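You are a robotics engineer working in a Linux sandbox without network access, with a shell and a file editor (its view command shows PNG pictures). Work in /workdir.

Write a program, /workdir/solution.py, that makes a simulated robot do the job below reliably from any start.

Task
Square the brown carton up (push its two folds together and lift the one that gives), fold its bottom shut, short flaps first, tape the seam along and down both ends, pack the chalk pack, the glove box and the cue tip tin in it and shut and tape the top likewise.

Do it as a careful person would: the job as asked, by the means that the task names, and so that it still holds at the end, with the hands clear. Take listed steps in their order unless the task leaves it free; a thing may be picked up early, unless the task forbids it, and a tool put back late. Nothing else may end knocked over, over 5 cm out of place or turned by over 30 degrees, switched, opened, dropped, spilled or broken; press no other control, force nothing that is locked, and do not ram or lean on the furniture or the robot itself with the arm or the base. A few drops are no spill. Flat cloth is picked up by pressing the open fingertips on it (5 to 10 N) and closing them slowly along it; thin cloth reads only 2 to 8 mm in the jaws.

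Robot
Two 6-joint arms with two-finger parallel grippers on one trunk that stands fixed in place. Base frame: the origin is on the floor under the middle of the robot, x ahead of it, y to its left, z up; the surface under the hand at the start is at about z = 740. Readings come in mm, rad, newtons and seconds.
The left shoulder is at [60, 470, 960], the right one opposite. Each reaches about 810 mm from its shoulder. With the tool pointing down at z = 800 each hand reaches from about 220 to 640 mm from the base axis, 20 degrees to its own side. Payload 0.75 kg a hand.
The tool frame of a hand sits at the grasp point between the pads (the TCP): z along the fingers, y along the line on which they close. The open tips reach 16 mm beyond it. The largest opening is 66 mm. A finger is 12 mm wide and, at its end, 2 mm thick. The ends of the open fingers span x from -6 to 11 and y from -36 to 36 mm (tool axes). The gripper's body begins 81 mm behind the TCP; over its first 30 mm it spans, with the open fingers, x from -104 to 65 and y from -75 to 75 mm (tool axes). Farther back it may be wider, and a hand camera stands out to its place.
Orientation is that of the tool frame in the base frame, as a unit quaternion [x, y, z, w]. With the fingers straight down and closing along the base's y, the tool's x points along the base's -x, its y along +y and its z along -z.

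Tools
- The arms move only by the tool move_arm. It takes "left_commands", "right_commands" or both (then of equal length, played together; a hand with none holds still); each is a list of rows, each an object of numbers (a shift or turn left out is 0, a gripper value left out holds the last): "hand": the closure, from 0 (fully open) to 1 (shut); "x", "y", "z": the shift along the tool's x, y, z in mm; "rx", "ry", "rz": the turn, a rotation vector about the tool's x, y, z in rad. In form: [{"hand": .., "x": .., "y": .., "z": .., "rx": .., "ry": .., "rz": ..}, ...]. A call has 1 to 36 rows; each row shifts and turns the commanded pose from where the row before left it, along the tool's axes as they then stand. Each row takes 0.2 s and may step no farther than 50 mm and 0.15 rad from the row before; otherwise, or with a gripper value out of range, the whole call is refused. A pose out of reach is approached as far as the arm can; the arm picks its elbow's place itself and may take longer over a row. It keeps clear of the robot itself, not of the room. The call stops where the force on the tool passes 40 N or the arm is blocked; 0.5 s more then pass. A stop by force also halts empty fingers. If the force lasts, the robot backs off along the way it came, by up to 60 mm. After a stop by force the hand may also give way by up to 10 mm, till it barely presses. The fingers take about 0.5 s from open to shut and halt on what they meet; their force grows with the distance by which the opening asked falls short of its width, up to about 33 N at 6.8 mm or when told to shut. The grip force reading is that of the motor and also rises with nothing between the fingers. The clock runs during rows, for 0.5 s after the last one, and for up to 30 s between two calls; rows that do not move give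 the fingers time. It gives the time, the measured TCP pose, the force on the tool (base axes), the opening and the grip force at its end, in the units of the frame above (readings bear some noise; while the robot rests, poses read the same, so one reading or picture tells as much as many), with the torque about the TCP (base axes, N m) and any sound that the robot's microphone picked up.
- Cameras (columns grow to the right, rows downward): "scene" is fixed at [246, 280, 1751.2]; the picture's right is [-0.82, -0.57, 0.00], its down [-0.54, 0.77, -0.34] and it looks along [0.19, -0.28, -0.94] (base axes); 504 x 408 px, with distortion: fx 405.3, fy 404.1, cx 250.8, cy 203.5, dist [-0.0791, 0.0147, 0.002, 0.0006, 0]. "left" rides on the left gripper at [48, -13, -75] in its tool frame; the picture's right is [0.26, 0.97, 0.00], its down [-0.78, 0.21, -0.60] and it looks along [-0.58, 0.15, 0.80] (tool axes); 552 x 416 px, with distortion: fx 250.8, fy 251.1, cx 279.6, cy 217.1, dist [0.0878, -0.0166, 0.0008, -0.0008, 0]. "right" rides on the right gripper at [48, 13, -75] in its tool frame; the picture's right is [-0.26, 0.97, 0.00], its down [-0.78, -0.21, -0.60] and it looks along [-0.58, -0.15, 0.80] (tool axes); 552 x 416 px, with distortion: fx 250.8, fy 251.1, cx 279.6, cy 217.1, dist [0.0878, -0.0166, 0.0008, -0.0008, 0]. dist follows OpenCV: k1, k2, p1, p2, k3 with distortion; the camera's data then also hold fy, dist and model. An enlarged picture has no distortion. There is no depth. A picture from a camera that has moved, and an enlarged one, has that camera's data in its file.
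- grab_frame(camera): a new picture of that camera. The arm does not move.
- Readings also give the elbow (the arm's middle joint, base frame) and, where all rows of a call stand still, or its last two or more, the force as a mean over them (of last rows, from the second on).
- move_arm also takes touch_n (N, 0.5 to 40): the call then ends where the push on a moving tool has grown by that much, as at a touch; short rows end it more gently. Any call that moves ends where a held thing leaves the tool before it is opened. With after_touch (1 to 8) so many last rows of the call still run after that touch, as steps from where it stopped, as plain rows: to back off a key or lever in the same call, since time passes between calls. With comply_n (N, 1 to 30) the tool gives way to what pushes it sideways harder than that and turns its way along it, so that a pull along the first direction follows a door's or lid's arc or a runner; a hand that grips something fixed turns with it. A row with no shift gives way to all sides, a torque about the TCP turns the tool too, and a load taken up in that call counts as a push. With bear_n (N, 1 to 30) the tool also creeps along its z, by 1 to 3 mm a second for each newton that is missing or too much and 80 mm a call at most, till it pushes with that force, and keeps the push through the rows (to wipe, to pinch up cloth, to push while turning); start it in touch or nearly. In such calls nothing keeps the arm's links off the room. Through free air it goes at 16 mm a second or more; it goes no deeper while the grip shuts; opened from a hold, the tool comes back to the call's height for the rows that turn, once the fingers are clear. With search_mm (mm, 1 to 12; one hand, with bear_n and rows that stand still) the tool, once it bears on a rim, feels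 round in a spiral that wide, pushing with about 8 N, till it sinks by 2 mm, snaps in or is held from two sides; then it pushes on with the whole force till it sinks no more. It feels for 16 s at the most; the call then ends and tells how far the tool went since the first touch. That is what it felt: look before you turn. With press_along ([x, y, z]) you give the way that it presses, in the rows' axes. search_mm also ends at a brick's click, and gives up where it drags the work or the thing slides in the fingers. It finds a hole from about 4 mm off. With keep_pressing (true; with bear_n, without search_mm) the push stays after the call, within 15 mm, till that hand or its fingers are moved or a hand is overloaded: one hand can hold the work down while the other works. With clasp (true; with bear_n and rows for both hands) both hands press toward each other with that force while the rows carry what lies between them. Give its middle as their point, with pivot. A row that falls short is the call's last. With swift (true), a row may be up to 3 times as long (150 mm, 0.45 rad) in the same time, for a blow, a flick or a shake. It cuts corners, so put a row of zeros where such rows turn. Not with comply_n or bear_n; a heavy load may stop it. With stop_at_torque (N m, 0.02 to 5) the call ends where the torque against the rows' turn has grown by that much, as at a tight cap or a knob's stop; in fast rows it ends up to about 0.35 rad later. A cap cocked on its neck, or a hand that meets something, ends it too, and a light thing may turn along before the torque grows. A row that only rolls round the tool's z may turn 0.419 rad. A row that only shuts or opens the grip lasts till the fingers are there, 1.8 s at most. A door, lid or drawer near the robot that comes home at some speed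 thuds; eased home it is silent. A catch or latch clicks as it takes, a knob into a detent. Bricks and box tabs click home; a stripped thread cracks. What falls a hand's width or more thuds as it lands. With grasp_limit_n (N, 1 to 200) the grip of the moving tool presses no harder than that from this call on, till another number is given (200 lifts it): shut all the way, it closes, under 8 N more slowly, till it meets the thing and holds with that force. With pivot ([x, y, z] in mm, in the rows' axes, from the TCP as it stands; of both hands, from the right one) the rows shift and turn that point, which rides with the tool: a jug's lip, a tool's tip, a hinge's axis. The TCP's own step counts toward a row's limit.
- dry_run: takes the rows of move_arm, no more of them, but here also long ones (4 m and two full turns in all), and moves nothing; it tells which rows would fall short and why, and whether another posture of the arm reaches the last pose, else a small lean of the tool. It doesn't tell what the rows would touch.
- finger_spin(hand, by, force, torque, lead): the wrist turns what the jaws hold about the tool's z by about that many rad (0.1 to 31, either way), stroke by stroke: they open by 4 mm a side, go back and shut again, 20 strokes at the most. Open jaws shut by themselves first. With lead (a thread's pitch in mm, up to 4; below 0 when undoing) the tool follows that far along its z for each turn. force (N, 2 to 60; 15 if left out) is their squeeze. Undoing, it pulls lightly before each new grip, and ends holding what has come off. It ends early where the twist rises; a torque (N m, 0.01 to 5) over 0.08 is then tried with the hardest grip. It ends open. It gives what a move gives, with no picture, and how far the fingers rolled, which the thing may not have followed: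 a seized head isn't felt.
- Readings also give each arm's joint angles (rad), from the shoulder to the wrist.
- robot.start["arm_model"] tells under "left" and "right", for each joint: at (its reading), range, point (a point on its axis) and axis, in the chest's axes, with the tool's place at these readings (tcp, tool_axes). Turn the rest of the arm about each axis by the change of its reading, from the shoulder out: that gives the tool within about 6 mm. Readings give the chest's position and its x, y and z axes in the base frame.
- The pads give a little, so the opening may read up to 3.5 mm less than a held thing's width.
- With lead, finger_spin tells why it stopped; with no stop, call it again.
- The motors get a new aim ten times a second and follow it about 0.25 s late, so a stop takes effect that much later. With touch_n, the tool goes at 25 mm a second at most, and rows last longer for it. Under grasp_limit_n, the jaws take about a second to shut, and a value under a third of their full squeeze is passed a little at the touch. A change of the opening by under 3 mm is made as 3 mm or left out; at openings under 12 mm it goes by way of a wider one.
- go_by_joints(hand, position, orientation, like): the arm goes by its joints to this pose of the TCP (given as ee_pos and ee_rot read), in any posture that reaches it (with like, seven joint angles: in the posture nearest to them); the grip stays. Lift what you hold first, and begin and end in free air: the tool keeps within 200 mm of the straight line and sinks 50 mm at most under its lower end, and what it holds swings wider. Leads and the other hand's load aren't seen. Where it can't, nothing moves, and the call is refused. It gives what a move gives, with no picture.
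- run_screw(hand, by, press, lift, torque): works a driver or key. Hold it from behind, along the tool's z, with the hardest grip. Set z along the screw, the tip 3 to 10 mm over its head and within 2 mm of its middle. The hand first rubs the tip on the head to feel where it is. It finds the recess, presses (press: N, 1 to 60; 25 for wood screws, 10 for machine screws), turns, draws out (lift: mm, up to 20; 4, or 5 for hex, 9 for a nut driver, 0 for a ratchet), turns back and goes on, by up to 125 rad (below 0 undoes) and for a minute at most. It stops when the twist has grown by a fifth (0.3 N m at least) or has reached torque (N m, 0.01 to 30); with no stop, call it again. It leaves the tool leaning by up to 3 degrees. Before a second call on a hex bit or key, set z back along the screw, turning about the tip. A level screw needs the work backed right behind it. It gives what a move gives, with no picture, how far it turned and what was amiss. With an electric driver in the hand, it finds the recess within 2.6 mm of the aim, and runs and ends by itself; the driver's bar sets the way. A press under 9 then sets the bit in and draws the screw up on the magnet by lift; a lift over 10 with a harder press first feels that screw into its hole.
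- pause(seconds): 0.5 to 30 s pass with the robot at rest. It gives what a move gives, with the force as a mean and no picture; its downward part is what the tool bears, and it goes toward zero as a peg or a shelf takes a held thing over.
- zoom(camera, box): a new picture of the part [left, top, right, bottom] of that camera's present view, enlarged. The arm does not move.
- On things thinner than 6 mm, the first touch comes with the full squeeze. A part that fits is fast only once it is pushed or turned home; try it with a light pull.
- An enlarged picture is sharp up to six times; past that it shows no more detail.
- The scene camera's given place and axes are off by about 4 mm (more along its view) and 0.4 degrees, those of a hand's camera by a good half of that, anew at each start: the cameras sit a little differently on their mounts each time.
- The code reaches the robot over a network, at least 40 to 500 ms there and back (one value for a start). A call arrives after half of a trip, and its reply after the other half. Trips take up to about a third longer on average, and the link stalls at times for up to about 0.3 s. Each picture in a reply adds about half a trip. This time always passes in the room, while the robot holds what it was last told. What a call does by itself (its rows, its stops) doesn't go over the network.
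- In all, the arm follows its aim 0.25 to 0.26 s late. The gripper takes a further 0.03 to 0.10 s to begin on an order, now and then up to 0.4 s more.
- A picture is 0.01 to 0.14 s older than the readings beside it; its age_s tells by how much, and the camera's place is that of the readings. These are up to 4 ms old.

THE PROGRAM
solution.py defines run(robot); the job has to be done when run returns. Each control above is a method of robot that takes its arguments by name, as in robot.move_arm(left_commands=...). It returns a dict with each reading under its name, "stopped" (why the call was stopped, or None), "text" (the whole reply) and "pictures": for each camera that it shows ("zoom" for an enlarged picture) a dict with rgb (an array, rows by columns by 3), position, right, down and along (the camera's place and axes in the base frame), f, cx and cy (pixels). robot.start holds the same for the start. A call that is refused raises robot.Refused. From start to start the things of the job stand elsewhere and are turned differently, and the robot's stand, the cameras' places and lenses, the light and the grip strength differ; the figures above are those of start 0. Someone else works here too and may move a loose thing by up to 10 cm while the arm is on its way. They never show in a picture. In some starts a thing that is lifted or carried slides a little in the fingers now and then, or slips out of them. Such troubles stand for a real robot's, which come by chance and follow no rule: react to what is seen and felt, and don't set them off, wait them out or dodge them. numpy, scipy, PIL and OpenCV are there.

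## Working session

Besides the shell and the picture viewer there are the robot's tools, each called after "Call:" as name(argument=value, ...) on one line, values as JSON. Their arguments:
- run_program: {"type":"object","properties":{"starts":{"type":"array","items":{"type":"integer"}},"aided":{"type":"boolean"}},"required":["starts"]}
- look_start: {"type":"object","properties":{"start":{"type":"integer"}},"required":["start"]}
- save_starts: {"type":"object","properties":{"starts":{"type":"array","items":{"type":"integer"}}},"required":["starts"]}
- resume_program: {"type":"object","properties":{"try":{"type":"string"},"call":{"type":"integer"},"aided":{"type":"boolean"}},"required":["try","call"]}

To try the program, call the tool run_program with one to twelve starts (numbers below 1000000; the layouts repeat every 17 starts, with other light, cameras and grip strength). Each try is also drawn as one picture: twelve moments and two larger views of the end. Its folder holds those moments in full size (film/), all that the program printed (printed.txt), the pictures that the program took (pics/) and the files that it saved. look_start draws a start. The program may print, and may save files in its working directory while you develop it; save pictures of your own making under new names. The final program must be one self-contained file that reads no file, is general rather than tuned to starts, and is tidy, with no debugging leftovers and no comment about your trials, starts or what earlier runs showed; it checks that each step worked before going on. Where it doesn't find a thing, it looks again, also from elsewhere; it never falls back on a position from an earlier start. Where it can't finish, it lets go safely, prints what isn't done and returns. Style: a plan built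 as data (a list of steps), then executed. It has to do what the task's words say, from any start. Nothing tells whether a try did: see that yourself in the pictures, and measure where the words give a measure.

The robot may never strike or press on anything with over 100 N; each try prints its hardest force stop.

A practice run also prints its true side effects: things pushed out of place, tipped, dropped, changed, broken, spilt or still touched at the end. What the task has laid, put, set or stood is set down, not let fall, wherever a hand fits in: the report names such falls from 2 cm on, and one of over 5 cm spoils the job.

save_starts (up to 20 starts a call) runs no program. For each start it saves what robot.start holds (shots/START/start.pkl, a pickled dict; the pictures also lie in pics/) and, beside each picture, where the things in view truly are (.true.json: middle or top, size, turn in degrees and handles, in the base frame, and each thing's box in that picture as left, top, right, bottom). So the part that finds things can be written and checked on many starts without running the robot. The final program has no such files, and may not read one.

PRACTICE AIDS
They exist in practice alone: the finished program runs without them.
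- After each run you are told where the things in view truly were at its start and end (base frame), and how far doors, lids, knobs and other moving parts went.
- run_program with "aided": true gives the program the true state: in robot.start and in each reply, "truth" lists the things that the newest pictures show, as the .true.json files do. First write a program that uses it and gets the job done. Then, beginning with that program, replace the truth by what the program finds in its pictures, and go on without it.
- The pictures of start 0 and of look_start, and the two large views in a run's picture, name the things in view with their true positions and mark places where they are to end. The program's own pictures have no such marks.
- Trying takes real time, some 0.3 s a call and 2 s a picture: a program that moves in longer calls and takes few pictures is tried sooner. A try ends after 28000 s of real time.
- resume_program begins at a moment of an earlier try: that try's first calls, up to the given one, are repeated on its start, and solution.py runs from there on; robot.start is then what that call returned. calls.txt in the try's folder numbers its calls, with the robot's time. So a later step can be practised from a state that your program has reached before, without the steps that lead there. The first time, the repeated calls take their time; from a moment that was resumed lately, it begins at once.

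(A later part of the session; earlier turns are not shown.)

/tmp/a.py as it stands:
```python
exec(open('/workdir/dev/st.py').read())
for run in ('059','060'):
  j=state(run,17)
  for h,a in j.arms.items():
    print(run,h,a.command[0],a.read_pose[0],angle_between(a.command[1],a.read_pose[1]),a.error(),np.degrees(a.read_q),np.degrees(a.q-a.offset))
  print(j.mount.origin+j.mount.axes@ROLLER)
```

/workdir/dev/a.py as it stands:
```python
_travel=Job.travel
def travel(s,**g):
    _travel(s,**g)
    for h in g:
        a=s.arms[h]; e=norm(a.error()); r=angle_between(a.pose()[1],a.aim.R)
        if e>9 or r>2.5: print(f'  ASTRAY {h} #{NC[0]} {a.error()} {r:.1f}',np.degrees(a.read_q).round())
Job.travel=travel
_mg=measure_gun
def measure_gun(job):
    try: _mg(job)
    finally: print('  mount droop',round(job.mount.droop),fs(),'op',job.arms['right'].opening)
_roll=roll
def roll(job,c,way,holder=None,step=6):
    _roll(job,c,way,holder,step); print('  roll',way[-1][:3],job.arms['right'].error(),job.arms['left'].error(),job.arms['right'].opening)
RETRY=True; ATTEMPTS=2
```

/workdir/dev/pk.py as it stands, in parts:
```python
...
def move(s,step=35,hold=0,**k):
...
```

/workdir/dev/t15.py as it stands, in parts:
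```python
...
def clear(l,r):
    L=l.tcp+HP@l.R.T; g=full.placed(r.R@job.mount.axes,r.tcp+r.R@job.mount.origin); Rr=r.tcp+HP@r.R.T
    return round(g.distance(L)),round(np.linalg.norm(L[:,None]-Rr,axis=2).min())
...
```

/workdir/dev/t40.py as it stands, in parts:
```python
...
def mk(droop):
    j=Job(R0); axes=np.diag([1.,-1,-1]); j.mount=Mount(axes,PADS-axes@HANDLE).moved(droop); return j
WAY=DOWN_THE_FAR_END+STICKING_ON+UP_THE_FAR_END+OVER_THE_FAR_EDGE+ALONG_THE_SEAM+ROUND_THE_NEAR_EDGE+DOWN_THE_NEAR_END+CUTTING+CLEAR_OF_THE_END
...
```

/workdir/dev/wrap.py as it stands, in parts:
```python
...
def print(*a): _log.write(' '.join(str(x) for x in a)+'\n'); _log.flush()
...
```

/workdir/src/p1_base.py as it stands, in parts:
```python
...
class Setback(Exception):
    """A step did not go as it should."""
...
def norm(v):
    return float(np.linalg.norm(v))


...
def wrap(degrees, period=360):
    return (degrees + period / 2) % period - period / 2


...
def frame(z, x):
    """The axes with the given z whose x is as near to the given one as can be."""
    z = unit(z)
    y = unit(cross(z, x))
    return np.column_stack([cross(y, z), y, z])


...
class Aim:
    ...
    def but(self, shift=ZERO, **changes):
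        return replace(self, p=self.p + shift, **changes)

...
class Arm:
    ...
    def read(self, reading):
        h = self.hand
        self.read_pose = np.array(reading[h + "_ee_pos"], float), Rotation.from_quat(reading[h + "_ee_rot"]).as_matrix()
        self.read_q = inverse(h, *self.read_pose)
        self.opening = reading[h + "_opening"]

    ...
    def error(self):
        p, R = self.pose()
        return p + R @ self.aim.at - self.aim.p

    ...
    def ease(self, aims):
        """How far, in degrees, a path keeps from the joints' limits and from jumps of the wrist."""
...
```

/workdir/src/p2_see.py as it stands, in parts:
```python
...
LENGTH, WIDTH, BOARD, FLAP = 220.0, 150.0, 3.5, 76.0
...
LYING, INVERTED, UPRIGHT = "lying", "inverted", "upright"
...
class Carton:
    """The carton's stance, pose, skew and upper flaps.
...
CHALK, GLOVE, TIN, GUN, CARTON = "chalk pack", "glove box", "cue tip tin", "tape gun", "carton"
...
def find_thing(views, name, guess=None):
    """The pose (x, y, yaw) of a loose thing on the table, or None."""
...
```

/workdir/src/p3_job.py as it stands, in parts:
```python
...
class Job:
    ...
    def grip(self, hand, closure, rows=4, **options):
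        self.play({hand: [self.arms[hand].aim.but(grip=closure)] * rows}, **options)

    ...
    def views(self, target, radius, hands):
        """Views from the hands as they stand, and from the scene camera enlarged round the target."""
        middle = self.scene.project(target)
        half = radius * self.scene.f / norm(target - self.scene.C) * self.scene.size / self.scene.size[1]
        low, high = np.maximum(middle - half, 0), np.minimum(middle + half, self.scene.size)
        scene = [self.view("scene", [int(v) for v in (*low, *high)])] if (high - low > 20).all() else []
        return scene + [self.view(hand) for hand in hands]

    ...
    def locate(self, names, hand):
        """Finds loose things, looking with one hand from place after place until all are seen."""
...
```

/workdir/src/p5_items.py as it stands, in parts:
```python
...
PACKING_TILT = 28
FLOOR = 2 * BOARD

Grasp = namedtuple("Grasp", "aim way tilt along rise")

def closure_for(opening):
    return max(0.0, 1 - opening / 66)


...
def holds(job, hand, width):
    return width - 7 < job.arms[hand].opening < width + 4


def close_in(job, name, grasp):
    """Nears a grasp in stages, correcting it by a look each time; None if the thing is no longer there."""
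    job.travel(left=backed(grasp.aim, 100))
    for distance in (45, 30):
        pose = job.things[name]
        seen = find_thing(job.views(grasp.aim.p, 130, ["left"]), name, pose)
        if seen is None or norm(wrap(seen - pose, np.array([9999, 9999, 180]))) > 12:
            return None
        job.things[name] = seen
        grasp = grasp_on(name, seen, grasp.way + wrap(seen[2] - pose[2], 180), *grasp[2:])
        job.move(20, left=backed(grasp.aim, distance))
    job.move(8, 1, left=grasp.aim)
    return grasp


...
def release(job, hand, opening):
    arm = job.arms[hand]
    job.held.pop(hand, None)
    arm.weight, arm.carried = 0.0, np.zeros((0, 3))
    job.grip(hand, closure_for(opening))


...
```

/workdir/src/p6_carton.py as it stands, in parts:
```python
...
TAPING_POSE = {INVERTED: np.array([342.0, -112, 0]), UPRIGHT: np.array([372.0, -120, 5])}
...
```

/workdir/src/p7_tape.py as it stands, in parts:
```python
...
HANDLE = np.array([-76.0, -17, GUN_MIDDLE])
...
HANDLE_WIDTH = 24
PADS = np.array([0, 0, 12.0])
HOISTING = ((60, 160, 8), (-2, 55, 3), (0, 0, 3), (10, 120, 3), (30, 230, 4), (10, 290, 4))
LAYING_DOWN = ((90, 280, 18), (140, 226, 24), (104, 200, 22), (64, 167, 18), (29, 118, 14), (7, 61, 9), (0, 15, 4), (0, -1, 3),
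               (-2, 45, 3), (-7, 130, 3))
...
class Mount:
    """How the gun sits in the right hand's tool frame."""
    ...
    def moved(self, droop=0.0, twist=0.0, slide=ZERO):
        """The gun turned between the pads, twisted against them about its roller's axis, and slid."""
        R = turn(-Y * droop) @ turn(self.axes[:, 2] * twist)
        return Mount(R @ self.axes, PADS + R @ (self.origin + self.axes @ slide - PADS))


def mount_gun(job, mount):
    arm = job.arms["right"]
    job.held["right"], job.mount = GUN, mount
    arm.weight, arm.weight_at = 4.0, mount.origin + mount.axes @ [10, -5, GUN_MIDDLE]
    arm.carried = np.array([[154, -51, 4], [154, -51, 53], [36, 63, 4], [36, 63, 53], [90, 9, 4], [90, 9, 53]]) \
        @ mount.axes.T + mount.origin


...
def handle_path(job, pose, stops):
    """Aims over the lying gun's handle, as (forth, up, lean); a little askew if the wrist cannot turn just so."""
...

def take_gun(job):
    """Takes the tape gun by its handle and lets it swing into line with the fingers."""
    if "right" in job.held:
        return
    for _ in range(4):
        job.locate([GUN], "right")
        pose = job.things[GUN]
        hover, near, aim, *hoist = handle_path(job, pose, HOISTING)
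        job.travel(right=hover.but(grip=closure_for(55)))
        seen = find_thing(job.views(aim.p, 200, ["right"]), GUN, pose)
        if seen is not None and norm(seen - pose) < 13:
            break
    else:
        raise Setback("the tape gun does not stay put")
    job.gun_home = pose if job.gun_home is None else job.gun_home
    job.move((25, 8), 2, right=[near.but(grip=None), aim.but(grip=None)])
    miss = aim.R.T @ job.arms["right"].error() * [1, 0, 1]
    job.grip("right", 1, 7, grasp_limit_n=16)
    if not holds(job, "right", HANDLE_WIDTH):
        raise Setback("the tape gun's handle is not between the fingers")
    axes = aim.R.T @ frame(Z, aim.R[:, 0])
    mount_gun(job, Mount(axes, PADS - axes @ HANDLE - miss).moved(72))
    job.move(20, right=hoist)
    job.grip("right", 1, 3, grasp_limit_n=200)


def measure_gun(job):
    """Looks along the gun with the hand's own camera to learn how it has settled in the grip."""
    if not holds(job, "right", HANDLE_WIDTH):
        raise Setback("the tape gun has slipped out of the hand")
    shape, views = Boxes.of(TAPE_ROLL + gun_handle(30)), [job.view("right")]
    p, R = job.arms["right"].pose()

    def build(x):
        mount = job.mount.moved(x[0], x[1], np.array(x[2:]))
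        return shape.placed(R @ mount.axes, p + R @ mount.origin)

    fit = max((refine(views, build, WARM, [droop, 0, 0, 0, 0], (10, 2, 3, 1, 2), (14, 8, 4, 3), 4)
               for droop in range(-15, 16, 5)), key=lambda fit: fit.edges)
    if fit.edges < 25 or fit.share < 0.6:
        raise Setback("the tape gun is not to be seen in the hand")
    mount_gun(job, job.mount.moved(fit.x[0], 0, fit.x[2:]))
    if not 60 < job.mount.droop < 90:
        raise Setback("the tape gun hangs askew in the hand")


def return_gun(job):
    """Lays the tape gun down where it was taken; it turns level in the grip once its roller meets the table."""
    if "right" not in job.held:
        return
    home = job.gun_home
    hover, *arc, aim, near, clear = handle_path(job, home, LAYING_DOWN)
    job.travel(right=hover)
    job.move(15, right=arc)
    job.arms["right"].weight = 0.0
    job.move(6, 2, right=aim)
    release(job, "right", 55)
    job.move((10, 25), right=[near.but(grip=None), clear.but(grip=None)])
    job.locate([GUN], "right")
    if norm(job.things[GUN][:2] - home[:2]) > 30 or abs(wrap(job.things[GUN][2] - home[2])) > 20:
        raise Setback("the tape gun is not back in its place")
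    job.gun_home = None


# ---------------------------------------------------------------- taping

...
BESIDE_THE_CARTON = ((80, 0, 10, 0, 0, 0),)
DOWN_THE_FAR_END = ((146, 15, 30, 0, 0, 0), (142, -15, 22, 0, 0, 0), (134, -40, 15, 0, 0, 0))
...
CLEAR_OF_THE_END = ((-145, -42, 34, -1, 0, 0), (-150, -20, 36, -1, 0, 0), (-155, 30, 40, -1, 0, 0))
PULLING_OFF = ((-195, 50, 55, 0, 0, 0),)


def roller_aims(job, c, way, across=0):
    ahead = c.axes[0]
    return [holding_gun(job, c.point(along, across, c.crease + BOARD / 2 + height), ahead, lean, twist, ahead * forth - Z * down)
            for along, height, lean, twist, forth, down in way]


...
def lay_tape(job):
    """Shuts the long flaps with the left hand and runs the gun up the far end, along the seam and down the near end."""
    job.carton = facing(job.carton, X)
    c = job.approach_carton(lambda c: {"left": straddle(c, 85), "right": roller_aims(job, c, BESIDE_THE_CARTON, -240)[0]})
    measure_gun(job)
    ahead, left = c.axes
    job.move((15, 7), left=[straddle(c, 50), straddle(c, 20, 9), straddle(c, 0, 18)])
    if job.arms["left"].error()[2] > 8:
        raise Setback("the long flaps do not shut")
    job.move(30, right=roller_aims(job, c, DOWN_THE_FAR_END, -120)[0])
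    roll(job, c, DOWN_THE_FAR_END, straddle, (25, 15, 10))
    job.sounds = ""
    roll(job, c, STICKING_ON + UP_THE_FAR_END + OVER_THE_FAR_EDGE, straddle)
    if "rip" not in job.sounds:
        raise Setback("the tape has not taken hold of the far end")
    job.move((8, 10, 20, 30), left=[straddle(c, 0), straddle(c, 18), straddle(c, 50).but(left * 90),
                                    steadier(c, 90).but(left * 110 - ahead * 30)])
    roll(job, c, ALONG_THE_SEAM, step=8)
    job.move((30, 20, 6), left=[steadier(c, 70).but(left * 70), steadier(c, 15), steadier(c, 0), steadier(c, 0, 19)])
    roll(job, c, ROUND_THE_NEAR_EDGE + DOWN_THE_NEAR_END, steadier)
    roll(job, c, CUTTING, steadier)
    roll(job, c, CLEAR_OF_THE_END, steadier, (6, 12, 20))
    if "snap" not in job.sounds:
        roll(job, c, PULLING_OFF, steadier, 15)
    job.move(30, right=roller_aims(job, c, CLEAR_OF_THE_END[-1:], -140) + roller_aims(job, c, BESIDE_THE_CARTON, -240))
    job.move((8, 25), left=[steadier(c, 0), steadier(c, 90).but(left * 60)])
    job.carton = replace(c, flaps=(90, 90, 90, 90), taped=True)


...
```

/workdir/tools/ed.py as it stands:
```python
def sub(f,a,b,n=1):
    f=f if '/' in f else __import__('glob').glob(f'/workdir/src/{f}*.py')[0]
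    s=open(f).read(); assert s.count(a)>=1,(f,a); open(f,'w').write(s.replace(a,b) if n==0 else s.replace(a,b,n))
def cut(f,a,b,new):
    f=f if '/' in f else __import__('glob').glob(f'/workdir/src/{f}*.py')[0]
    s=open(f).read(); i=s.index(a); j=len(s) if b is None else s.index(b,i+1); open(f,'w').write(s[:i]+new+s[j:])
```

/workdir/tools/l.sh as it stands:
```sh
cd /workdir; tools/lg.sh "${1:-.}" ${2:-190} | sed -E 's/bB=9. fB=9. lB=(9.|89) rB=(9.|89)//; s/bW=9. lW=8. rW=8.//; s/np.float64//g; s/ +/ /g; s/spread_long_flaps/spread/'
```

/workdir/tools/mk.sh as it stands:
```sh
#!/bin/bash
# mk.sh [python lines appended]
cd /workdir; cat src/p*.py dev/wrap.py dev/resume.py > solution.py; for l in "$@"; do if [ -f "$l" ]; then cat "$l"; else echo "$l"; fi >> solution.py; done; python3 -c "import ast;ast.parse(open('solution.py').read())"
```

```bash
cd /workdir && grep -hE "tape gun #" runs/074_start*/log.txt runs/070_start1/log.txt | cut -c1-100; python3 - <<'E'
exec(open('tools/ed.py').read())
cut('p7','def take_gun(','def measure_gun','''def at_home(job, pose):
    return job.gun_home is not None and norm(pose[:2] - job.gun_home[:2]) < 30 and abs(wrap(pose[2] - job.gun_home[2])) < 20


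def reach_for_gun(job):
    """Brings the open fingers over the gun's handle, looking twice on the way; gives the gun's pose."""
    for _ in range(4):
        job.locate([GUN], "right")
        pose = job.things[GUN]
        hover, near = (aim.but(grip=closure_for(55)) for aim in handle_path(job, pose, HOISTING)[:2])
        job.travel(right=hover)
        seen = find_thing(job.views(near.p, 200, ["right"]), GUN, pose)
        if seen is not None and norm(wrap(seen - pose, PERIODS)) < 13:
            job.move(25, 2, right=near)
            seen = find_thing(job.views(near.p, 200, ["right"]), GUN, pose)
            if seen is None or norm(wrap(seen - pose, PERIODS)) < 16:
                return pose
            job.move(25, right=hover)
    raise Setback("the tape gun does not stay put")


def take_gun(job, strayed=False):
    """Takes the tape gun by its handle and lets it swing into line with the fingers."""
    pose = reach_for_gun(job)
    aim, *hoist = handle_path(job, pose, HOISTING)[2:]
    job.move(8, 2, right=aim.but(grip=None))
    miss = aim.R.T @ job.arms["right"].error() * [1, 0, 1]
    job.grip("right", 1, 7, grasp_limit_n=16)
    if not holds(job, "right", HANDLE_WIDTH):
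        release(job, "right", 55)
        raise Setback("the tape gun's handle is not between the fingers")
    if not strayed and not at_home(job, pose):
        job.gun_home = pose
    axes = aim.R.T @ frame(Z, aim.R[:, 0])
    mount_gun(job, Mount(axes, PADS - axes @ HANDLE - miss).moved(72))
    job.move(20, right=hoist)
    job.grip("right", 1, 3, grasp_limit_n=200)


''')
cut('p7','def return_gun(','# ---------------------------------------------------------------- taping','''def lay_gun_down(job):
    """Lays the tape gun down at its place; it turns level in the grip once its roller meets the table."""
    hover, *arc, aim, near, clear = handle_path(job, job.gun_home, LAYING_DOWN)
    job.travel(right=hover)
    job.move(15, right=arc)
    job.arms["right"].weight = 0.0
    job.move(6, 2, right=aim)
    release(job, "right", 55)
    job.move((10, 25), right=[near.but(grip=None), clear.but(grip=None)])


def return_gun(job):
    """Sees to it that the tape gun lies where it was taken, taking it up again if it has come to lie elsewhere."""
    if "right" not in job.held:
        return
    for _ in range(3):
        if holds(job, "right", HANDLE_WIDTH):
            lay_gun_down(job)
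        else:
            release(job, "right", 55)
        job.locate([GUN], "right")
        if at_home(job, job.things[GUN]):
            return
        take_gun(job, strayed=True)
    raise Setback("the tape gun is not back in its place")


''')
sub('p7','''    take_gun(job)
    lay_tape(job)''','''    if "right" not in job.held:
        take_gun(job)
    lay_tape(job)''')
sub('p5','norm(wrap(seen - pose, np.array([9999, 9999, 180]))) > 12','norm(wrap(seen - pose, PERIODS / [1, 1, 2])) > 12')
sub('p5','FLOOR = 2 * BOARD\n','FLOOR = 2 * BOARD\nPERIODS = np.array([1e4, 1e4, 360])\n')
E
cat > dev/t48.py <<'E'
exec(open('/workdir/dev/t40.py').read().split("if __name__")[0])
for droop in (64,68,75,82):
  j=mk(droop); arm=j.arms['right']
  for st in (INVERTED,UPRIGHT):
    out=[]
    for off in ((0,0,0),(-12,-12,5),(12,12,-4),(-12,12,-4),(12,-12,4),(-12,-12,-4),(0,0,5),(0,0,-5)):
        c=Carton(st,TAPING_POSE[st]+off)
        a=roller_aims(j,c,BESIDE_THE_CARTON,-240)+roller_aims(j,c,DOWN_THE_FAR_END,-120)[:1]+roller_aims(j,c,WAY)
        b=roller_aims(j,c,CLEAR_OF_THE_END[-1:])+roller_aims(j, c, CLEAR_OF_THE_END[-1:], -140) + roller_aims(j, c, BESIDE_THE_CARTON, -240)
        e=roller_aims(j,c,CLEAR_OF_THE_END[-1:]+PULLING_OFF)+roller_aims(j, c, CLEAR_OF_THE_END[-1:], -140)
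        out.append((round(arm.ease(a)),round(arm.ease(b)),round(arm.ease(e))))
    print(droop,st,out)
E
python3 dev/t48.py
```

```text
  tape gun #179 [ 452.8 -510.1   -3.4] n272 s0.84 d1.6 err [ 7.8 -0.1 -0.4] 
  tape gun #182 [ 450.3 -510.8   -3.1] n187 s0.82 d1.2 err [ 5.3 -0.8 -0.1] 
  tape gun #212 [ 456.2 -496.9    1.9] n255 s0.85 d1.7 err [ 6.2  0.1 -0.1] 
  tape gun #402 [ 456.2 -497.     2. ] n253 s0.84 d1.7 err [ 6.2  0.  -0. ] 
  tape gun #405 [ 455.1 -498.1    2. ] n176 s0.75 d1.1 err [ 5.1 -1.1 -0. ] 
  tape gun #435 [ 464.2 -490.8    3.3] n246 s0.83 d1.8 err [6.2 0.2 0.3] 
  tape gun #199 [ 438.6 -457.9    5.2] n235 s0.80 d1.7 err [4.6 5.1 0.2] 
  tape gun #202 [ 439.1 -459.1    5.3] n198 s0.85 d1.2 err [5.1 3.9 0.3] 
  tape gun #232 [ 449.8 -451.3    5.4] n261 s0.87 d1.8 err [5.8 3.7 0.4] 
  tape gun #255 [ 450.4 -452.     5.5] n276 s0.87 d1.8 err [6.4 3.  0.5] 
  tape gun #258 [ 449.5 -450.7    5. ] n195 s0.87 d1.2 err [ 5.5  4.3 -0. ] 
  tape gun #288 [ 461.4 -442.4    7.9] n285 s0.84 d1.9 err [6.4 3.6 0.9] 
  tape gun #327 [ 460.6 -442.1    7.8] n285 s0.85 d1.9 err [5.6 3.9 0.8] 
  tape gun #330 [ 458.6 -441.4    7.1] n189 s0.80 d1.1 err [3.6 4.6 0.1] 
  tape gun #360 [ 468.  -435.4    7.5] n258 s0.83 d1.8 err [6.  4.6 0.5] 
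  tape gun #538 [ 468.7 -436.9    8. ] n293 s0.85 d2.0 err [6.7 3.1 1. ] 
  tape gun #541 [ 466.  -436.     7.2] n203 s0.81 d1.1 err [4.  4.  0.2] 
  tape gun #571 [ 475.8 -429.3    7.7] n255 s0.82 d1.6 err [4.8 4.7 0.7] 
  tape gun #192 [ 477.  -461.9    5. ] n265 s0.81 d1.7 err [-7.   1.1  0. ] 
  tape gun #195 [ 475.5 -463.3    5. ] n197 s0.77 d1.0 err [-8.5 -0.3  0. ] 
  tape gun #225 [ 486.5 -455.6    6.6] n249 s0.78 d1.6 err [-7.5  0.4  0.6] 
  tape gun #248 [ 486.6 -455.6    6.5] n247 s0.78 d1.6 err [-7.4  0.4  0.5] 
  tape gun #251 [ 485.9 -456.8    6.4] n202 s0.77 d1.1 err [-8.1 -0.8  0.4] 
  tape gun #281 [ 497.2 -448.6    8.2] n250 s0.78 d1.7 err [-7.8  1.4  0.2] 
  tape gun #453 [ 497.1 -448.6    8.2] n256 s0.79 d1.6 err [-7.9  1.4  0.2] 
  tape gun #456 [ 496.5 -450.1    8. ] n245 s0.79 d1.1 err [-8.5 -0.1  0. ] 
  tape gun #486 [ 505.9 -445.7    7.6] n260 s0.80 d1.5 err [-8.1  0.3  0.6] 
  tape gun #167 [ 421.  -438.6  -12.5] n198 s0.76 d1.6 err [-2.  -0.6 -0.5] 
  tape gun #170 [ 419.7 -439.   -12.7] n199 s0.69 d1.1 err [-3.3 -1.  -0.7] 
  tape gun #197 [ 429.1 -435.5  -12.6] n227 s0.79 d1.6 err [-1.9 -1.5  0.4] 
  tape gun #400 [ 429.6 -434.6  -12.9] n196 s0.70 d1.6 err [-1.4 -0.6  0.1] 
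  tape gun #403 [ 428.3 -435.7  -12.9] n204 s0.69 d1.1 err [-2.7 -1.7  0.1] 
  tape gun #430 [ 443.7 -431.1  -12.6] n234 s0.76 d1.7 err [-1.3 -1.1  0.4] 
64 inverted [(35, 20, 27), (33, 7, 20), (36, 25, 30), (36, 24, 27), (33, 12, 25), (36, 19, 23), (33, 14, 26), (36, 23, 27)]
64 upright [(32, 13, 36), (30, -10, 27), (33, 20, 37), (33, 20, 37), (30, -4, 33), (32, 13, 34), (31, 3, 34), (33, 18, 37)]
68 inverted [(35, 22, 24), (33, 13, 19), (35, 27, 27), (36, 25, 24), (32, 16, 23), (35, 21, 21), (33, 17, 24), (37, 24, 24)]
68 upright [(34, 17, 36), (32, -1, 28), (35, 23, 37), (35, 23, 37), (32, 6, 34), (34, 17, 32), (32, 9, 35), (34, 22, 37)]
75 inverted [(31, 20, 20), (32, 16, 16), (26, 23, 20), (29, 20, 18), (28, 20, 20), (29, 17, 17), (28, 21, 21), (29, 20, 18)]
75 upright [(35, 23, 34), (34, 11, 27), (35, 27, 35), (36, 27, 32), (33, 15, 34), (36, 23, 30), (33, 16, 34), (36, 26, 32)]
82 inverted [(21, 16, 15), (26, 13, 13), (13, 18, 14), (21, 15, 11), (19, 17, 17), (21, 13, 11), (18, 17, 17), (22, 15, 11)]
82 upright [(34, 26, 29), (34, 20, 26), (28, 30, 29), (35, 29, 26), (31, 21, 30), (36, 27, 25), (31, 22, 30), (35, 29, 26)]
```

```bash
cd /workdir && cat > dev/t48.py <<'E'
exec(open('/workdir/dev/t40.py').read().split("if __name__")[0])
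for W,ac in (((-155,30,40),-140),((-155,30,50),-140),((-155,30,30),-140),((-155,30,20),-140),((-150,50,25),-140),((-140,30,20),-140),((-155,30,12),-140)):
  res=[]
  for droop in (62,68,75,84):
   j=mk(droop); arm=j.arms['right']
   for st in (INVERTED,UPRIGHT):
    out=[]
    for off in ((0,0,0),(-12,-12,5),(12,12,-4),(-12,12,-4),(12,-12,4),(-12,-12,-4),(0,0,5),(0,0,-5)):
        c=Carton(st,TAPING_POSE[st]+off)
        w=roller_aims(j,c,(W+(0,0,0),),ac)
        b=roller_aims(j,c,CLEAR_OF_THE_END[-1:])+w + roller_aims(j, c, BESIDE_THE_CARTON, -240)
        e=roller_aims(j,c,CLEAR_OF_THE_END[-1:]+PULLING_OFF)+w
        out.append(min(round(arm.ease(b)),round(arm.ease(e))))
    res.append(min(out))
  print(W,res)
E
python3 dev/t48.py
```

```text
(-155, 30, 40) [4, -12, 13, 0, 17, 12, 9, 21]
(-155, 30, 50) [-7, -32, 5, -16, 12, 2, 9, 16]
(-155, 30, 30) [13, 2, 18, 13, 17, 18, 9, 24]
(-155, 30, 20) [16, 10, 21, 16, 17, 19, 9, 24]
(-150, 50, 25) [15, 8, 20, 13, 17, 19, 9, 24]
(-140, 30, 20) [14, 9, 19, 16, 17, 20, 9, 24]
(-155, 30, 12) [20, 15, 22, 20, 17, 23, 9, 24]
```

```bash
cd /workdir && python3 - <<'E'
exec(open('tools/ed.py').read())
sub('p7','PULLING_OFF = ((-195, 50, 55, 0, 0, 0),)\n','PULLING_OFF = ((-195, 50, 55, 0, 0, 0),)\nPAST_THE_CORNER = ((-155, 30, 20, 0, 0, 0),)\n')
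sub('p7','roller_aims(job, c, CLEAR_OF_THE_END[-1:], -140)','roller_aims(job, c, PAST_THE_CORNER, -140)')
E
tools/mk.sh dev/a.py; cat > tools/b.sh <<'E'
#!/bin/bash
cd /workdir; tools/l.sh "^---|==|Setback|GAVE|EXC|STOP|SHORT|REJECT|ASTRAY|mount|SOUND.*(snap|thud)|trims|None" 150 | sed -E 's/^== ([0-9]+) [a-z].* t=([0-9]+) #([0-9]+)/[\1 #\3]/; s/SOUND heard [0-9.]+//; s/ trims [0-9]+ (res [0-9.]+).*/\1/' | tr '\n' ' ' | sed -E 's/(---|Setback|carton #|STOP|ASTRAY)/\n\1/g; s/ +/ /g'; echo
E
chmod +x tools/b.sh; cat tools/lg.sh
```

```text
#!/bin/bash
# lg.sh [grep pattern] [width] : logs of the last run call
cd /workdir; n=$(ls runs | tail -1 | cut -c1-3); date +%T
for d in runs/${n}_*; do echo "--- $d"; grep -E "${1:-.}" $d/log.txt | sed -E 's/ +/ /g; s/\[ /[/g; s/\. / /g; s/\.\]/]/g' | cut -c1-${2:-170}; done
```

Call:
run_program(starts=[15,0,2,7,16,8], aided=true)

```text
start 15: the program ran to its end; ended at 900 s after 475 calls; force stops 0; side effects: none; picture: runs/078_start15/film.png
truly, at the start (base frame, mm): brown carton middle [455.0, -55.0, 742.0], turned -90.0 degrees; chalk pack middle [643.0, 159.0, 753.0], turned -134.0 degrees; brown carton inside top [410.0, -55.0, 818.0], turned -90.0 degrees; glove box middle [472.0, 116.0, 756.0], turned -47.0 degrees; cue tip tin middle [387.0, 232.0, 752.0], turned -81.0 degrees; brown carton front bottom flap middle [366.0, -55.0, 742.0], turned to 0.0 degrees (shut 90.0, open 0.0); brown carton back bottom flap middle [366.0, -205.0, 751.0], turned to 0.0 degrees (shut 90.0, open 0.0); brown carton left bottom flap middle [370.0, -20.0, 748.0], turned to 0.0 degrees (shut 90.0, open 0.0); brown carton back wall middle [455.0, -205.0, 751.0], turned to 178.0 degrees (shut 90.0, open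 0.0); brown carton left wall middle [455.0, -20.0, 748.0], turned to 2.0 degrees (shut 90.0, open 0.0); brown carton front top flap middle [544.0, -55.0, 742.0], turned to 0.0 degrees (shut 90.0, open 0.0); brown carton left top flap middle [540.0, -20.0, 748.0], turned to 0.0 degrees (shut 90.0, open 0.0); brown carton back top flap middle [544.0, -205.0, 751.0], turned to 0.0 degrees (shut 90.0, open 0.0); red tape gun middle [484.0, -463.0, 769.0], turned 5.0 degrees; leaflet middle [829.0, -130.0, 873.0], turned -90.0 degrees
truly, at the end (base frame, mm): brown carton middle [360.0, -37.0, 792.0], turned 5.0 degrees; brown carton back top flap middle [377.0, -151.0, 843.0], turned to 90.2 degrees (shut 90.0, open 0.0); brown carton left top flap middle [296.0, -119.0, 839.0], turned to 90.0 degrees (shut 90.0, open 0.0); brown carton front top flap middle [363.0, -75.0, 843.0], turned to 90.3 degrees (shut 90.0, open 0.0); brown carton back wall middle [380.0, -189.0, 792.0], turned to 92.6 degrees (shut 90.0, open 0.0); brown carton right top flap middle [443.0, -108.0, 839.0], turned to 90.2 degrees (shut 90.0, open 0.0); brown carton left wall middle [259.0, -124.0, 792.0], turned to 87.4 degrees (shut 90.0, open 0.0); brown carton right wall middle [481.0, -103.0, 792.0], turned to 87.4 degrees (shut 90.0, open 0.0)
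truly, parts that move: brown carton front bottom flap turns from 90 (shut) to 0 (open) degrees: 0 at the start, -1.5 to 90.3 on the way, 90 at the end; brown carton back bottom flap turns from 90 (shut) to 0 (open) degrees: 0 at the start, 0 to 90.4 on the way, 90 at the end; brown carton left bottom flap turns from 90 (shut) to 0 (open) degrees: 0 at the start, 0 to 149.8 on the way, 89.7 at the end; brown carton back wall turns from 90 (shut) to 0 (open) degrees: 178 at the start, 45 to 178 on the way, 92.6 at the end; brown carton left wall turns from 90 (shut) to 0 (open) degrees: 2 at the start, 2 to 135 on the way, 87.4 at the end; brown carton front top flap turns from 90 (shut) to 0 (open) degrees: 0 at the start, -51.1 to 90.3 on the way, 90.3 at the end; brown carton left top flap turns from 90 (shut) to 0 (open) degrees: 0 at the start, 0 to 150.5 on the way, 90 at the end; brown carton back top flap turns from 90 (shut) to 0 (open) degrees: 0 at the start, -52 to 90.3 on the way, 90.2 at the end

start 0: the program ran to its end; ended at 918 s after 469 calls; force stops 0; side effects: none; picture: runs/078_start0/film.png
truly, at the start (base frame, mm): brown carton middle [453.0, -30.0, 742.0], turned -91.0 degrees; chalk pack middle [568.0, 332.0, 753.0], turned 122.0 degrees; brown carton inside top [408.0, -29.0, 818.0], turned -91.0 degrees; glove box middle [475.0, 191.0, 756.0], turned 31.0 degrees; cue tip tin middle [331.0, 147.0, 752.0], turned -173.0 degrees; brown carton back bottom flap middle [361.0, -178.0, 751.0], turned to 0.0 degrees (shut 90.0, open 0.0); brown carton front bottom flap middle [364.0, -28.0, 742.0], turned to 0.0 degrees (shut 90.0, open 0.0); brown carton left bottom flap middle [369.0, 7.0, 748.0], turned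 to 0.0 degrees (shut 90.0, open 0.0); brown carton back wall middle [450.0, -180.0, 751.0], turned to 178.0 degrees (shut 90.0, open 0.0); brown carton left wall middle [454.0, 5.0, 748.0], turned to 2.0 degrees (shut 90.0, open 0.0); brown carton back top flap middle [539.0, -182.0, 751.0], turned to 0.0 degrees (shut 90.0, open 0.0); brown carton left top flap middle [539.0, 3.0, 748.0], turned to 0.0 degrees (shut 90.0, open 0.0); brown carton front top flap middle [542.0, -32.0, 742.0], turned to 0.0 degrees (shut 90.0, open 0.0)
truly, at the end (base frame, mm): brown carton middle [384.0, -187.0, 792.0], turned -174.0 degrees; brown carton front top flap middle [380.0, -149.0, 843.0], turned to 90.3 degrees (shut 90.0, open 0.0); brown carton right top flap middle [302.0, -118.0, 839.0], turned to 90.3 degrees (shut 90.0, open 0.0); brown carton back top flap middle [370.0, -72.0, 843.0], turned to 90.3 degrees (shut 90.0, open 0.0); brown carton left top flap middle [448.0, -103.0, 839.0], turned to 90.4 degrees (shut 90.0, open 0.0); brown carton right wall middle [264.0, -122.0, 792.0], turned to 89.3 degrees (shut 90.0, open 0.0); brown carton back wall middle [366.0, -34.0, 792.0], turned to 90.7 degrees (shut 90.0, open 0.0); brown carton left wall middle [486.0, -99.0, 792.0], turned to 89.3 degrees (shut 90.0, open 0.0)
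truly, parts that move: brown carton back bottom flap turns from 90 (shut) to 0 (open) degrees: 0 at the start, 0 to 90.3 on the way, 90 at the end; brown carton front bottom flap turns from 90 (shut) to 0 (open) degrees: 0 at the start, -0.8 to 90.3 on the way, 90 at the end; brown carton left bottom flap turns from 90 (shut) to 0 (open) degrees: 0 at the start, 0 to 150.2 on the way, 89.7 at the end; brown carton back wall turns from 90 (shut) to 0 (open) degrees: 178 at the start, 45 to 178 on the way, 90.7 at the end; brown carton left wall turns from 90 (shut) to 0 (open) degrees: 2 at the start, 2 to 135 on the way, 89.3 at the end; brown carton back top flap turns from 90 (shut) to 0 (open) degrees: 0 at the start, -51.2 to 90.4 on the way, 90.3 at the end; brown carton left top flap turns from 90 (shut) to 0 (open) degrees: 0 at the start, 0 to 149.3 on the way, 90.4 at the end; brown carton front top flap turns from 90 (shut) to 0 (open) degrees: 0 at the start, -51.1 to 90.3 on the way, 90.3 at the end

start 2: the program ran to its end; ended at 574 s after 382 calls; force stops 0; side effects: none; picture: runs/078_start2/film.png
truly, at the start (base frame, mm): brown carton middle [438.0, -87.0, 742.0], turned -85.0 degrees; chalk pack middle [570.0, 246.0, 753.0], turned 94.0 degrees; brown carton inside top [394.0, -91.0, 818.0], turned -85.0 degrees; glove box middle [458.0, 222.0, 756.0], turned 12.0 degrees; cue tip tin middle [424.0, 88.0, 752.0], turned 31.0 degrees; brown carton left bottom flap middle [351.0, -60.0, 748.0], turned to 0.0 degrees (shut 90.0, open 0.0); brown carton front bottom flap middle [350.0, -95.0, 742.0], turned to 0.0 degrees (shut 90.0, open 0.0); brown carton left wall middle [435.0, -52.0, 748.0], turned to 2.0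 degrees (shut 90.0, open 0.0); brown carton left top flap middle [520.0, -45.0, 748.0], turned to 0.0 degrees (shut 90.0, open 0.0); brown carton back bottom flap middle [363.0, -245.0, 751.0], turned to 0.0 degrees (shut 90.0, open 0.0); brown carton right bottom flap middle [370.0, -279.0, 744.0], turned to -0.0 degrees (shut 90.0, open 0.0); brown carton front top flap middle [527.0, -79.0, 742.0], turned to 0.0 degrees (shut 90.0, open 0.0); brown carton back wall middle [452.0, -237.0, 751.0], turned to 178.0 degrees (shut 90.0, open 0.0); brown carton right wall middle [455.0, -272.0, 744.0], turned to 2.0 degrees (shut 90.0, open 0.0); brown carton back top flap middle [540.0, -229.0, 751.0], turned to 0.0 degrees (shut 90.0, open 0.0); leaflet middle [772.0, -27.0, 873.0], turned -94.0 degrees
truly, at the end (base frame, mm): brown carton middle [400.0, 60.0, 792.0], turned 0.0 degrees; chalk pack middle [570.0, 246.0, 753.0], turned 94.0 degrees; glove box middle [458.0, 222.0, 756.0], turned 12.0 degrees; cue tip tin middle [338.0, 221.0, 752.0], turned 47.0 degrees; brown carton front top flap middle [400.0, 77.0, 878.0], turned to -25.2 degrees (shut 90.0, open 0.0); brown carton back top flap middle [403.0, -110.0, 878.0], turned to -25.4 degrees (shut 90.0, open 0.0); brown carton left top flap middle [289.0, -16.0, 877.0], turned to -0.0 degrees (shut 90.0, open 0.0); brown carton right top flap middle [513.0, -16.0, 877.0], turned to 0.0 degrees (shut 90.0, open 0.0); brown carton back wall middle [403.0, -93.0, 792.0], turned to 91.4 degrees (shut 90.0, open 0.0); brown carton left wall middle [289.0, -16.0, 792.0], turned to 88.6 degrees (shut 90.0, open 0.0); brown carton right wall middle [513.0, -17.0, 792.0], turned to 88.6 degrees (shut 90.0, open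 0.0); brown carton front bottom flap middle [400.0, 22.0, 742.0], turned to 90.3 degrees (shut 90.0, open 0.0); brown carton left bottom flap middle [328.0, -16.0, 746.0], turned to 90.0 degrees (shut 90.0, open 0.0); brown carton right bottom flap middle [475.0, -17.0, 746.0], turned to 90.0 degrees (shut 90.0, open 0.0)
truly, parts that move: brown carton left bottom flap turns from 90 (shut) to 0 (open) degrees: 0 at the start, 0 to 150.9 on the way, 90 at the end; brown carton front bottom flap turns from 90 (shut) to 0 (open) degrees: 0 at the start, -1.5 to 90.3 on the way, 90.3 at the end; brown carton left wall turns from 90 (shut) to 0 (open) degrees: 2 at the start, 2 to 135 on the way, 88.6 at the end; brown carton left top flap turns from 90 (shut) to 0 (open) degrees: 0 at the start, 0 to 0 on the way, -0 at the end; brown carton back bottom flap turns from 90 (shut) to 0 (open) degrees: 0 at the start, 0 to 90.3 on the way, 90.1 at the end; brown carton right bottom flap turns from 90 (shut) to 0 (open) degrees: -0 at the start, -0 to 150.3 on the way, 90 at the end; brown carton front top flap turns from 90 (shut) to 0 (open) degrees: 0 at the start, -48 to 4.3 on the way, -25.2 at the end; brown carton back wall turns from 90 (shut) to 0 (open) degrees: 178 at the start, 45 to 178 on the way, 91.4 at the end

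start 7: the program ran to its end; ended at 1072 s after 518 calls; force stops 0; side effects: none; picture: runs/078_start7/film.png
truly, at the start (base frame, mm): brown carton middle [344.0, -6.0, 742.0], turned -88.0 degrees; chalk pack middle [431.0, 296.0, 753.0], turned -161.0 degrees; brown carton inside top [300.0, -8.0, 818.0], turned -88.0 degrees; glove box middle [658.0, 181.0, 756.0], turned 106.0 degrees; cue tip tin middle [549.0, -10.0, 752.0], turned -177.0 degrees; brown carton left wall middle [343.0, 29.0, 748.0], turned to 2.0 degrees (shut 90.0, open 0.0); brown carton left top flap middle [428.0, 33.0, 748.0], turned to 0.0 degrees (shut 90.0, open 0.0); brown carton left bottom flap middle [258.0, 26.0, 748.0], turned to 0.0 degrees (shut 90.0, open 0.0); brown carton back wall middle [350.0, -156.0, 751.0], turned to 178.0 degrees (shut 90.0, open 0.0); brown carton front top flap middle [433.0, -2.0, 742.0], turned to 0.0 degrees (shut 90.0, open 0.0); brown carton back bottom flap middle [261.0, -159.0, 751.0], turned to 0.0 degrees (shut 90.0, open 0.0); brown carton right wall middle [351.0, -191.0, 744.0], turned to 2.0 degrees (shut 90.0, open 0.0); brown carton back top flap middle [439.0, -152.0, 751.0], turned to 0.0 degrees (shut 90.0, open 0.0); brown carton right bottom flap middle [266.0, -194.0, 744.0], turned to -0.0 degrees (shut 90.0, open 0.0); brown carton front bottom flap middle [256.0, -9.0, 742.0], turned to 0.0 degrees (shut 90.0, open 0.0); brown carton right top flap middle [436.0, -187.0, 744.0], turned to -0.0 degrees (shut 90.0, open 0.0)
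truly, at the end (base frame, mm): brown carton middle [382.0, -184.0, 792.0], turned -174.0 degrees; brown carton front top flap middle [378.0, -146.0, 843.0], turned to 90.3 degrees (shut 90.0, open 0.0); brown carton right top flap middle [297.0, -114.0, 839.0], turned to 90.1 degrees (shut 90.0, open 0.0); brown carton back top flap middle [363.0, -70.0, 843.0], turned to 90.3 degrees (shut 90.0, open 0.0); brown carton left top flap middle [444.0, -101.0, 839.0], turned to 90.2 degrees (shut 90.0, open 0.0); brown carton right wall middle [259.0, -120.0, 792.0], turned to 87.4 degrees (shut 90.0, open 0.0); brown carton back wall middle [359.0, -32.0, 792.0], turned to 92.6 degrees (shut 90.0, open 0.0); brown carton front bottom flap middle [378.0, -146.0, 742.0], turned to 90.0 degrees (shut 90.0, open 0.0); brown carton left wall middle [482.0, -95.0, 792.0], turned to 87.4 degrees (shut 90.0, open 0.0)
truly, parts that move: brown carton left wall turns from 90 (shut) to 0 (open) degrees: 2 at the start, 2 to 135 on the way, 87.4 at the end; brown carton left top flap turns from 90 (shut) to 0 (open) degrees: 0 at the start, -0.6 to 150.8 on the way, 90.2 at the end; brown carton left bottom flap turns from 90 (shut) to 0 (open) degrees: 0 at the start, 0 to 150.1 on the way, 89.7 at the end; brown carton back wall turns from 90 (shut) to 0 (open) degrees: 178 at the start, 45 to 178 on the way, 92.6 at the end; brown carton front top flap turns from 90 (shut) to 0 (open) degrees: 0 at the start, -43.9 to 90.3 on the way, 90.3 at the end; brown carton back bottom flap turns from 90 (shut) to 0 (open) degrees: 0 at the start, 0 to 90.3 on the way, 90 at the end; brown carton right wall turns from 90 (shut) to 0 (open) degrees: 2 at the start, 2 to 135 on the way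, 87.4 at the end; brown carton back top flap turns from 90 (shut) to 0 (open) degrees: 0 at the start, -46.5 to 90.3 on the way, 90.3 at the end

start 16: the program ran to its end; ended at 887 s after 552 calls; force stops 0; side effects: none; picture: runs/078_start16/film.png
truly, at the start (base frame, mm): brown carton middle [413.0, -84.0, 742.0], turned -66.0 degrees; chalk pack middle [685.0, 148.0, 753.0], turned 124.0 degrees; brown carton inside top [372.0, -102.0, 818.0], turned -66.0 degrees; glove box middle [522.0, 268.0, 756.0], turned -144.0 degrees; cue tip tin middle [439.0, 147.0, 752.0], turned 125.0 degrees; brown carton left bottom flap middle [321.0, -86.0, 748.0], turned to 0.0 degrees (shut 90.0, open 0.0); brown carton front bottom flap middle [331.0, -120.0, 742.0], turned to 0.0 degrees (shut 90.0, open 0.0); brown carton back bottom flap middle [391.0, -257.0, 751.0], turned to 0.0 degrees (shut 90.0, open 0.0); brown carton left wall middle [399.0, -52.0, 748.0], turned to 2.0 degrees (shut 90.0, open 0.0); brown carton left top flap middle [476.0, -18.0, 748.0], turned to 0.0 degrees (shut 90.0, open 0.0); brown carton back wall middle [473.0, -221.0, 751.0], turned to 178.0 degrees (shut 90.0, open 0.0); brown carton right bottom flap middle [409.0, -288.0, 744.0], turned to -0.0 degrees (shut 90.0, open 0.0); brown carton right wall middle [487.0, -254.0, 744.0], turned to 2.0 degrees (shut 90.0, open 0.0); brown carton front top flap middle [494.0, -48.0, 742.0], turned to 0.0 degrees (shut 90.0, open 0.0); brown carton back top flap middle [554.0, -186.0, 751.0], turned to 0.0 degrees (shut 90.0, open 0.0); brown carton right top flap middle [564.0, -220.0, 744.0], turned to -0.0 degrees (shut 90.0, open 0.0)
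truly, at the end (base frame, mm): brown carton middle [359.0, -32.0, 792.0], turned 5.0 degrees; brown carton back top flap middle [376.0, -147.0, 843.0], turned to 90.2 degrees (shut 90.0, open 0.0); brown carton left top flap middle [295.0, -114.0, 839.0], turned to 90.1 degrees (shut 90.0, open 0.0); brown carton front top flap middle [362.0, -70.0, 843.0], turned to 90.3 degrees (shut 90.0, open 0.0); brown carton back wall middle [379.0, -185.0, 792.0], turned to 92.5 degrees (shut 90.0, open 0.0); brown carton right top flap middle [443.0, -103.0, 839.0], turned to 90.4 degrees (shut 90.0, open 0.0); brown carton left wall middle [258.0, -119.0, 792.0], turned to 87.5 degrees (shut 90.0, open 0.0); brown carton back bottom flap middle [376.0, -147.0, 742.0], turned to 90.0 degrees (shut 90.0, open 0.0); brown carton right wall middle [480.0, -98.0, 792.0], turned to 87.5 degrees (shut 90.0, open 0.0)
truly, parts that move: brown carton left bottom flap turns from 90 (shut) to 0 (open) degrees: 0 at the start, 0 to 150.7 on the way, 89.7 at the end; brown carton front bottom flap turns from 90 (shut) to 0 (open) degrees: 0 at the start, -1.8 to 90.3 on the way, 90 at the end; brown carton back bottom flap turns from 90 (shut) to 0 (open) degrees: 0 at the start, 0 to 90.3 on the way, 90 at the end; brown carton left wall turns from 90 (shut) to 0 (open) degrees: 2 at the start, 2 to 135 on the way, 87.5 at the end; brown carton left top flap turns from 90 (shut) to 0 (open) degrees: 0 at the start, -1.4 to 150.9 on the way, 90.1 at the end; brown carton back wall turns from 90 (shut) to 0 (open) degrees: 178 at the start, 45 to 178 on the way, 92.5 at the end; brown carton right bottom flap turns from 90 (shut) to 0 (open) degrees: -0 at the start, -0 to 150.2 on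 the way, 89.7 at the end; brown carton right wall turns from 90 (shut) to 0 (open) degrees: 2 at the start, 2 to 135 on the way, 87.5 at the end

start 8: the program ran to its end; ended at 991 s after 568 calls; force stops 0; side effects: none; picture: runs/078_start8/film.png
truly, at the start (base frame, mm): chalk pack middle [616.0, 193.0, 753.0], turned -109.0 degrees; brown carton inside top [410.0, -55.0, 818.0], turned -90.0 degrees; glove box middle [497.0, 154.0, 756.0], turned -129.0 degrees; cue tip tin middle [409.0, 254.0, 752.0], turned 49.0 degrees; brown carton back bottom flap middle [366.0, -205.0, 751.0], turned to 0.0 degrees (shut 90.0, open 0.0); brown carton front bottom flap middle [366.0, -55.0, 742.0], turned to 0.0 degrees (shut 90.0, open 0.0); brown carton right bottom flap middle [370.0, -240.0, 744.0], turned to -0.0 degrees (shut 90.0, open 0.0); brown carton left bottom flap middle [370.0, -20.0, 748.0], turned to 0.0 degrees (shut 90.0, open 0.0); brown carton back wall middle [455.0, -205.0, 751.0], turned to 178.0 degrees (shut 90.0, open 0.0); brown carton right wall middle [455.0, -240.0, 744.0], turned to 2.0 degrees (shut 90.0, open 0.0); brown carton left wall middle [455.0, -20.0, 748.0], turned to 2.0 degrees (shut 90.0, open 0.0); brown carton back top flap middle [544.0, -205.0, 751.0], turned to 0.0 degrees (shut 90.0, open 0.0); brown carton right top flap middle [540.0, -240.0, 744.0], turned to -0.0 degrees (shut 90.0, open 0.0); brown carton front top flap middle [544.0, -55.0, 742.0], turned to 0.0 degrees (shut 90.0, open 0.0); brown carton left top flap middle [540.0, -20.0, 748.0], turned to 0.0 degrees (shut 90.0, open 0.0)
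truly, at the end (base frame, mm): brown carton middle [374.0, -187.0, 792.0], turned -175.0 degrees; brown carton front top flap middle [370.0, -149.0, 843.0], turned to 90.3 degrees (shut 90.0, open 0.0); brown carton right top flap middle [292.0, -116.0, 839.0], turned to 90.2 degrees (shut 90.0, open 0.0); brown carton back top flap middle [361.0, -72.0, 843.0], turned to 90.3 degrees (shut 90.0, open 0.0); brown carton left top flap middle [439.0, -105.0, 839.0], turned to 90.3 degrees (shut 90.0, open 0.0); brown carton right wall middle [254.0, -120.0, 792.0], turned to 88.9 degrees (shut 90.0, open 0.0); brown carton back wall middle [358.0, -34.0, 792.0], turned to 91.1 degrees (shut 90.0, open 0.0); brown carton front bottom flap middle [370.0, -149.0, 742.0], turned to 90.0 degrees (shut 90.0, open 0.0); brown carton left wall middle [477.0, -101.0, 792.0], turned to 88.9 degrees (shut 90.0, open 0.0)
truly, parts that move: brown carton back bottom flap turns from 90 (shut) to 0 (open) degrees: 0 at the start, 0 to 90.3 on the way, 90 at the end; brown carton front bottom flap turns from 90 (shut) to 0 (open) degrees: 0 at the start, -2 to 90.3 on the way, 90 at the end; brown carton right bottom flap turns from 90 (shut) to 0 (open) degrees: -0 at the start, -0 to 150.2 on the way, 89.7 at the end; brown carton left bottom flap turns from 90 (shut) to 0 (open) degrees: 0 at the start, 0 to 150.3 on the way, 89.7 at the end; brown carton back wall turns from 90 (shut) to 0 (open) degrees: 178 at the start, 45 to 178 on the way, 91.1 at the end; brown carton right wall turns from 90 (shut) to 0 (open) degrees: 2 at the start, 2 to 135 on the way, 88.9 at the end; brown carton left wall turns from 90 (shut) to 0 (open) degrees: 2 at the start, 2 to 135 on the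 way, 88.9 at the end; brown carton back top flap turns from 90 (shut) to 0 (open) degrees: 0 at the start, -52.6 to 90.3 on the way, 90.3 at the end
```

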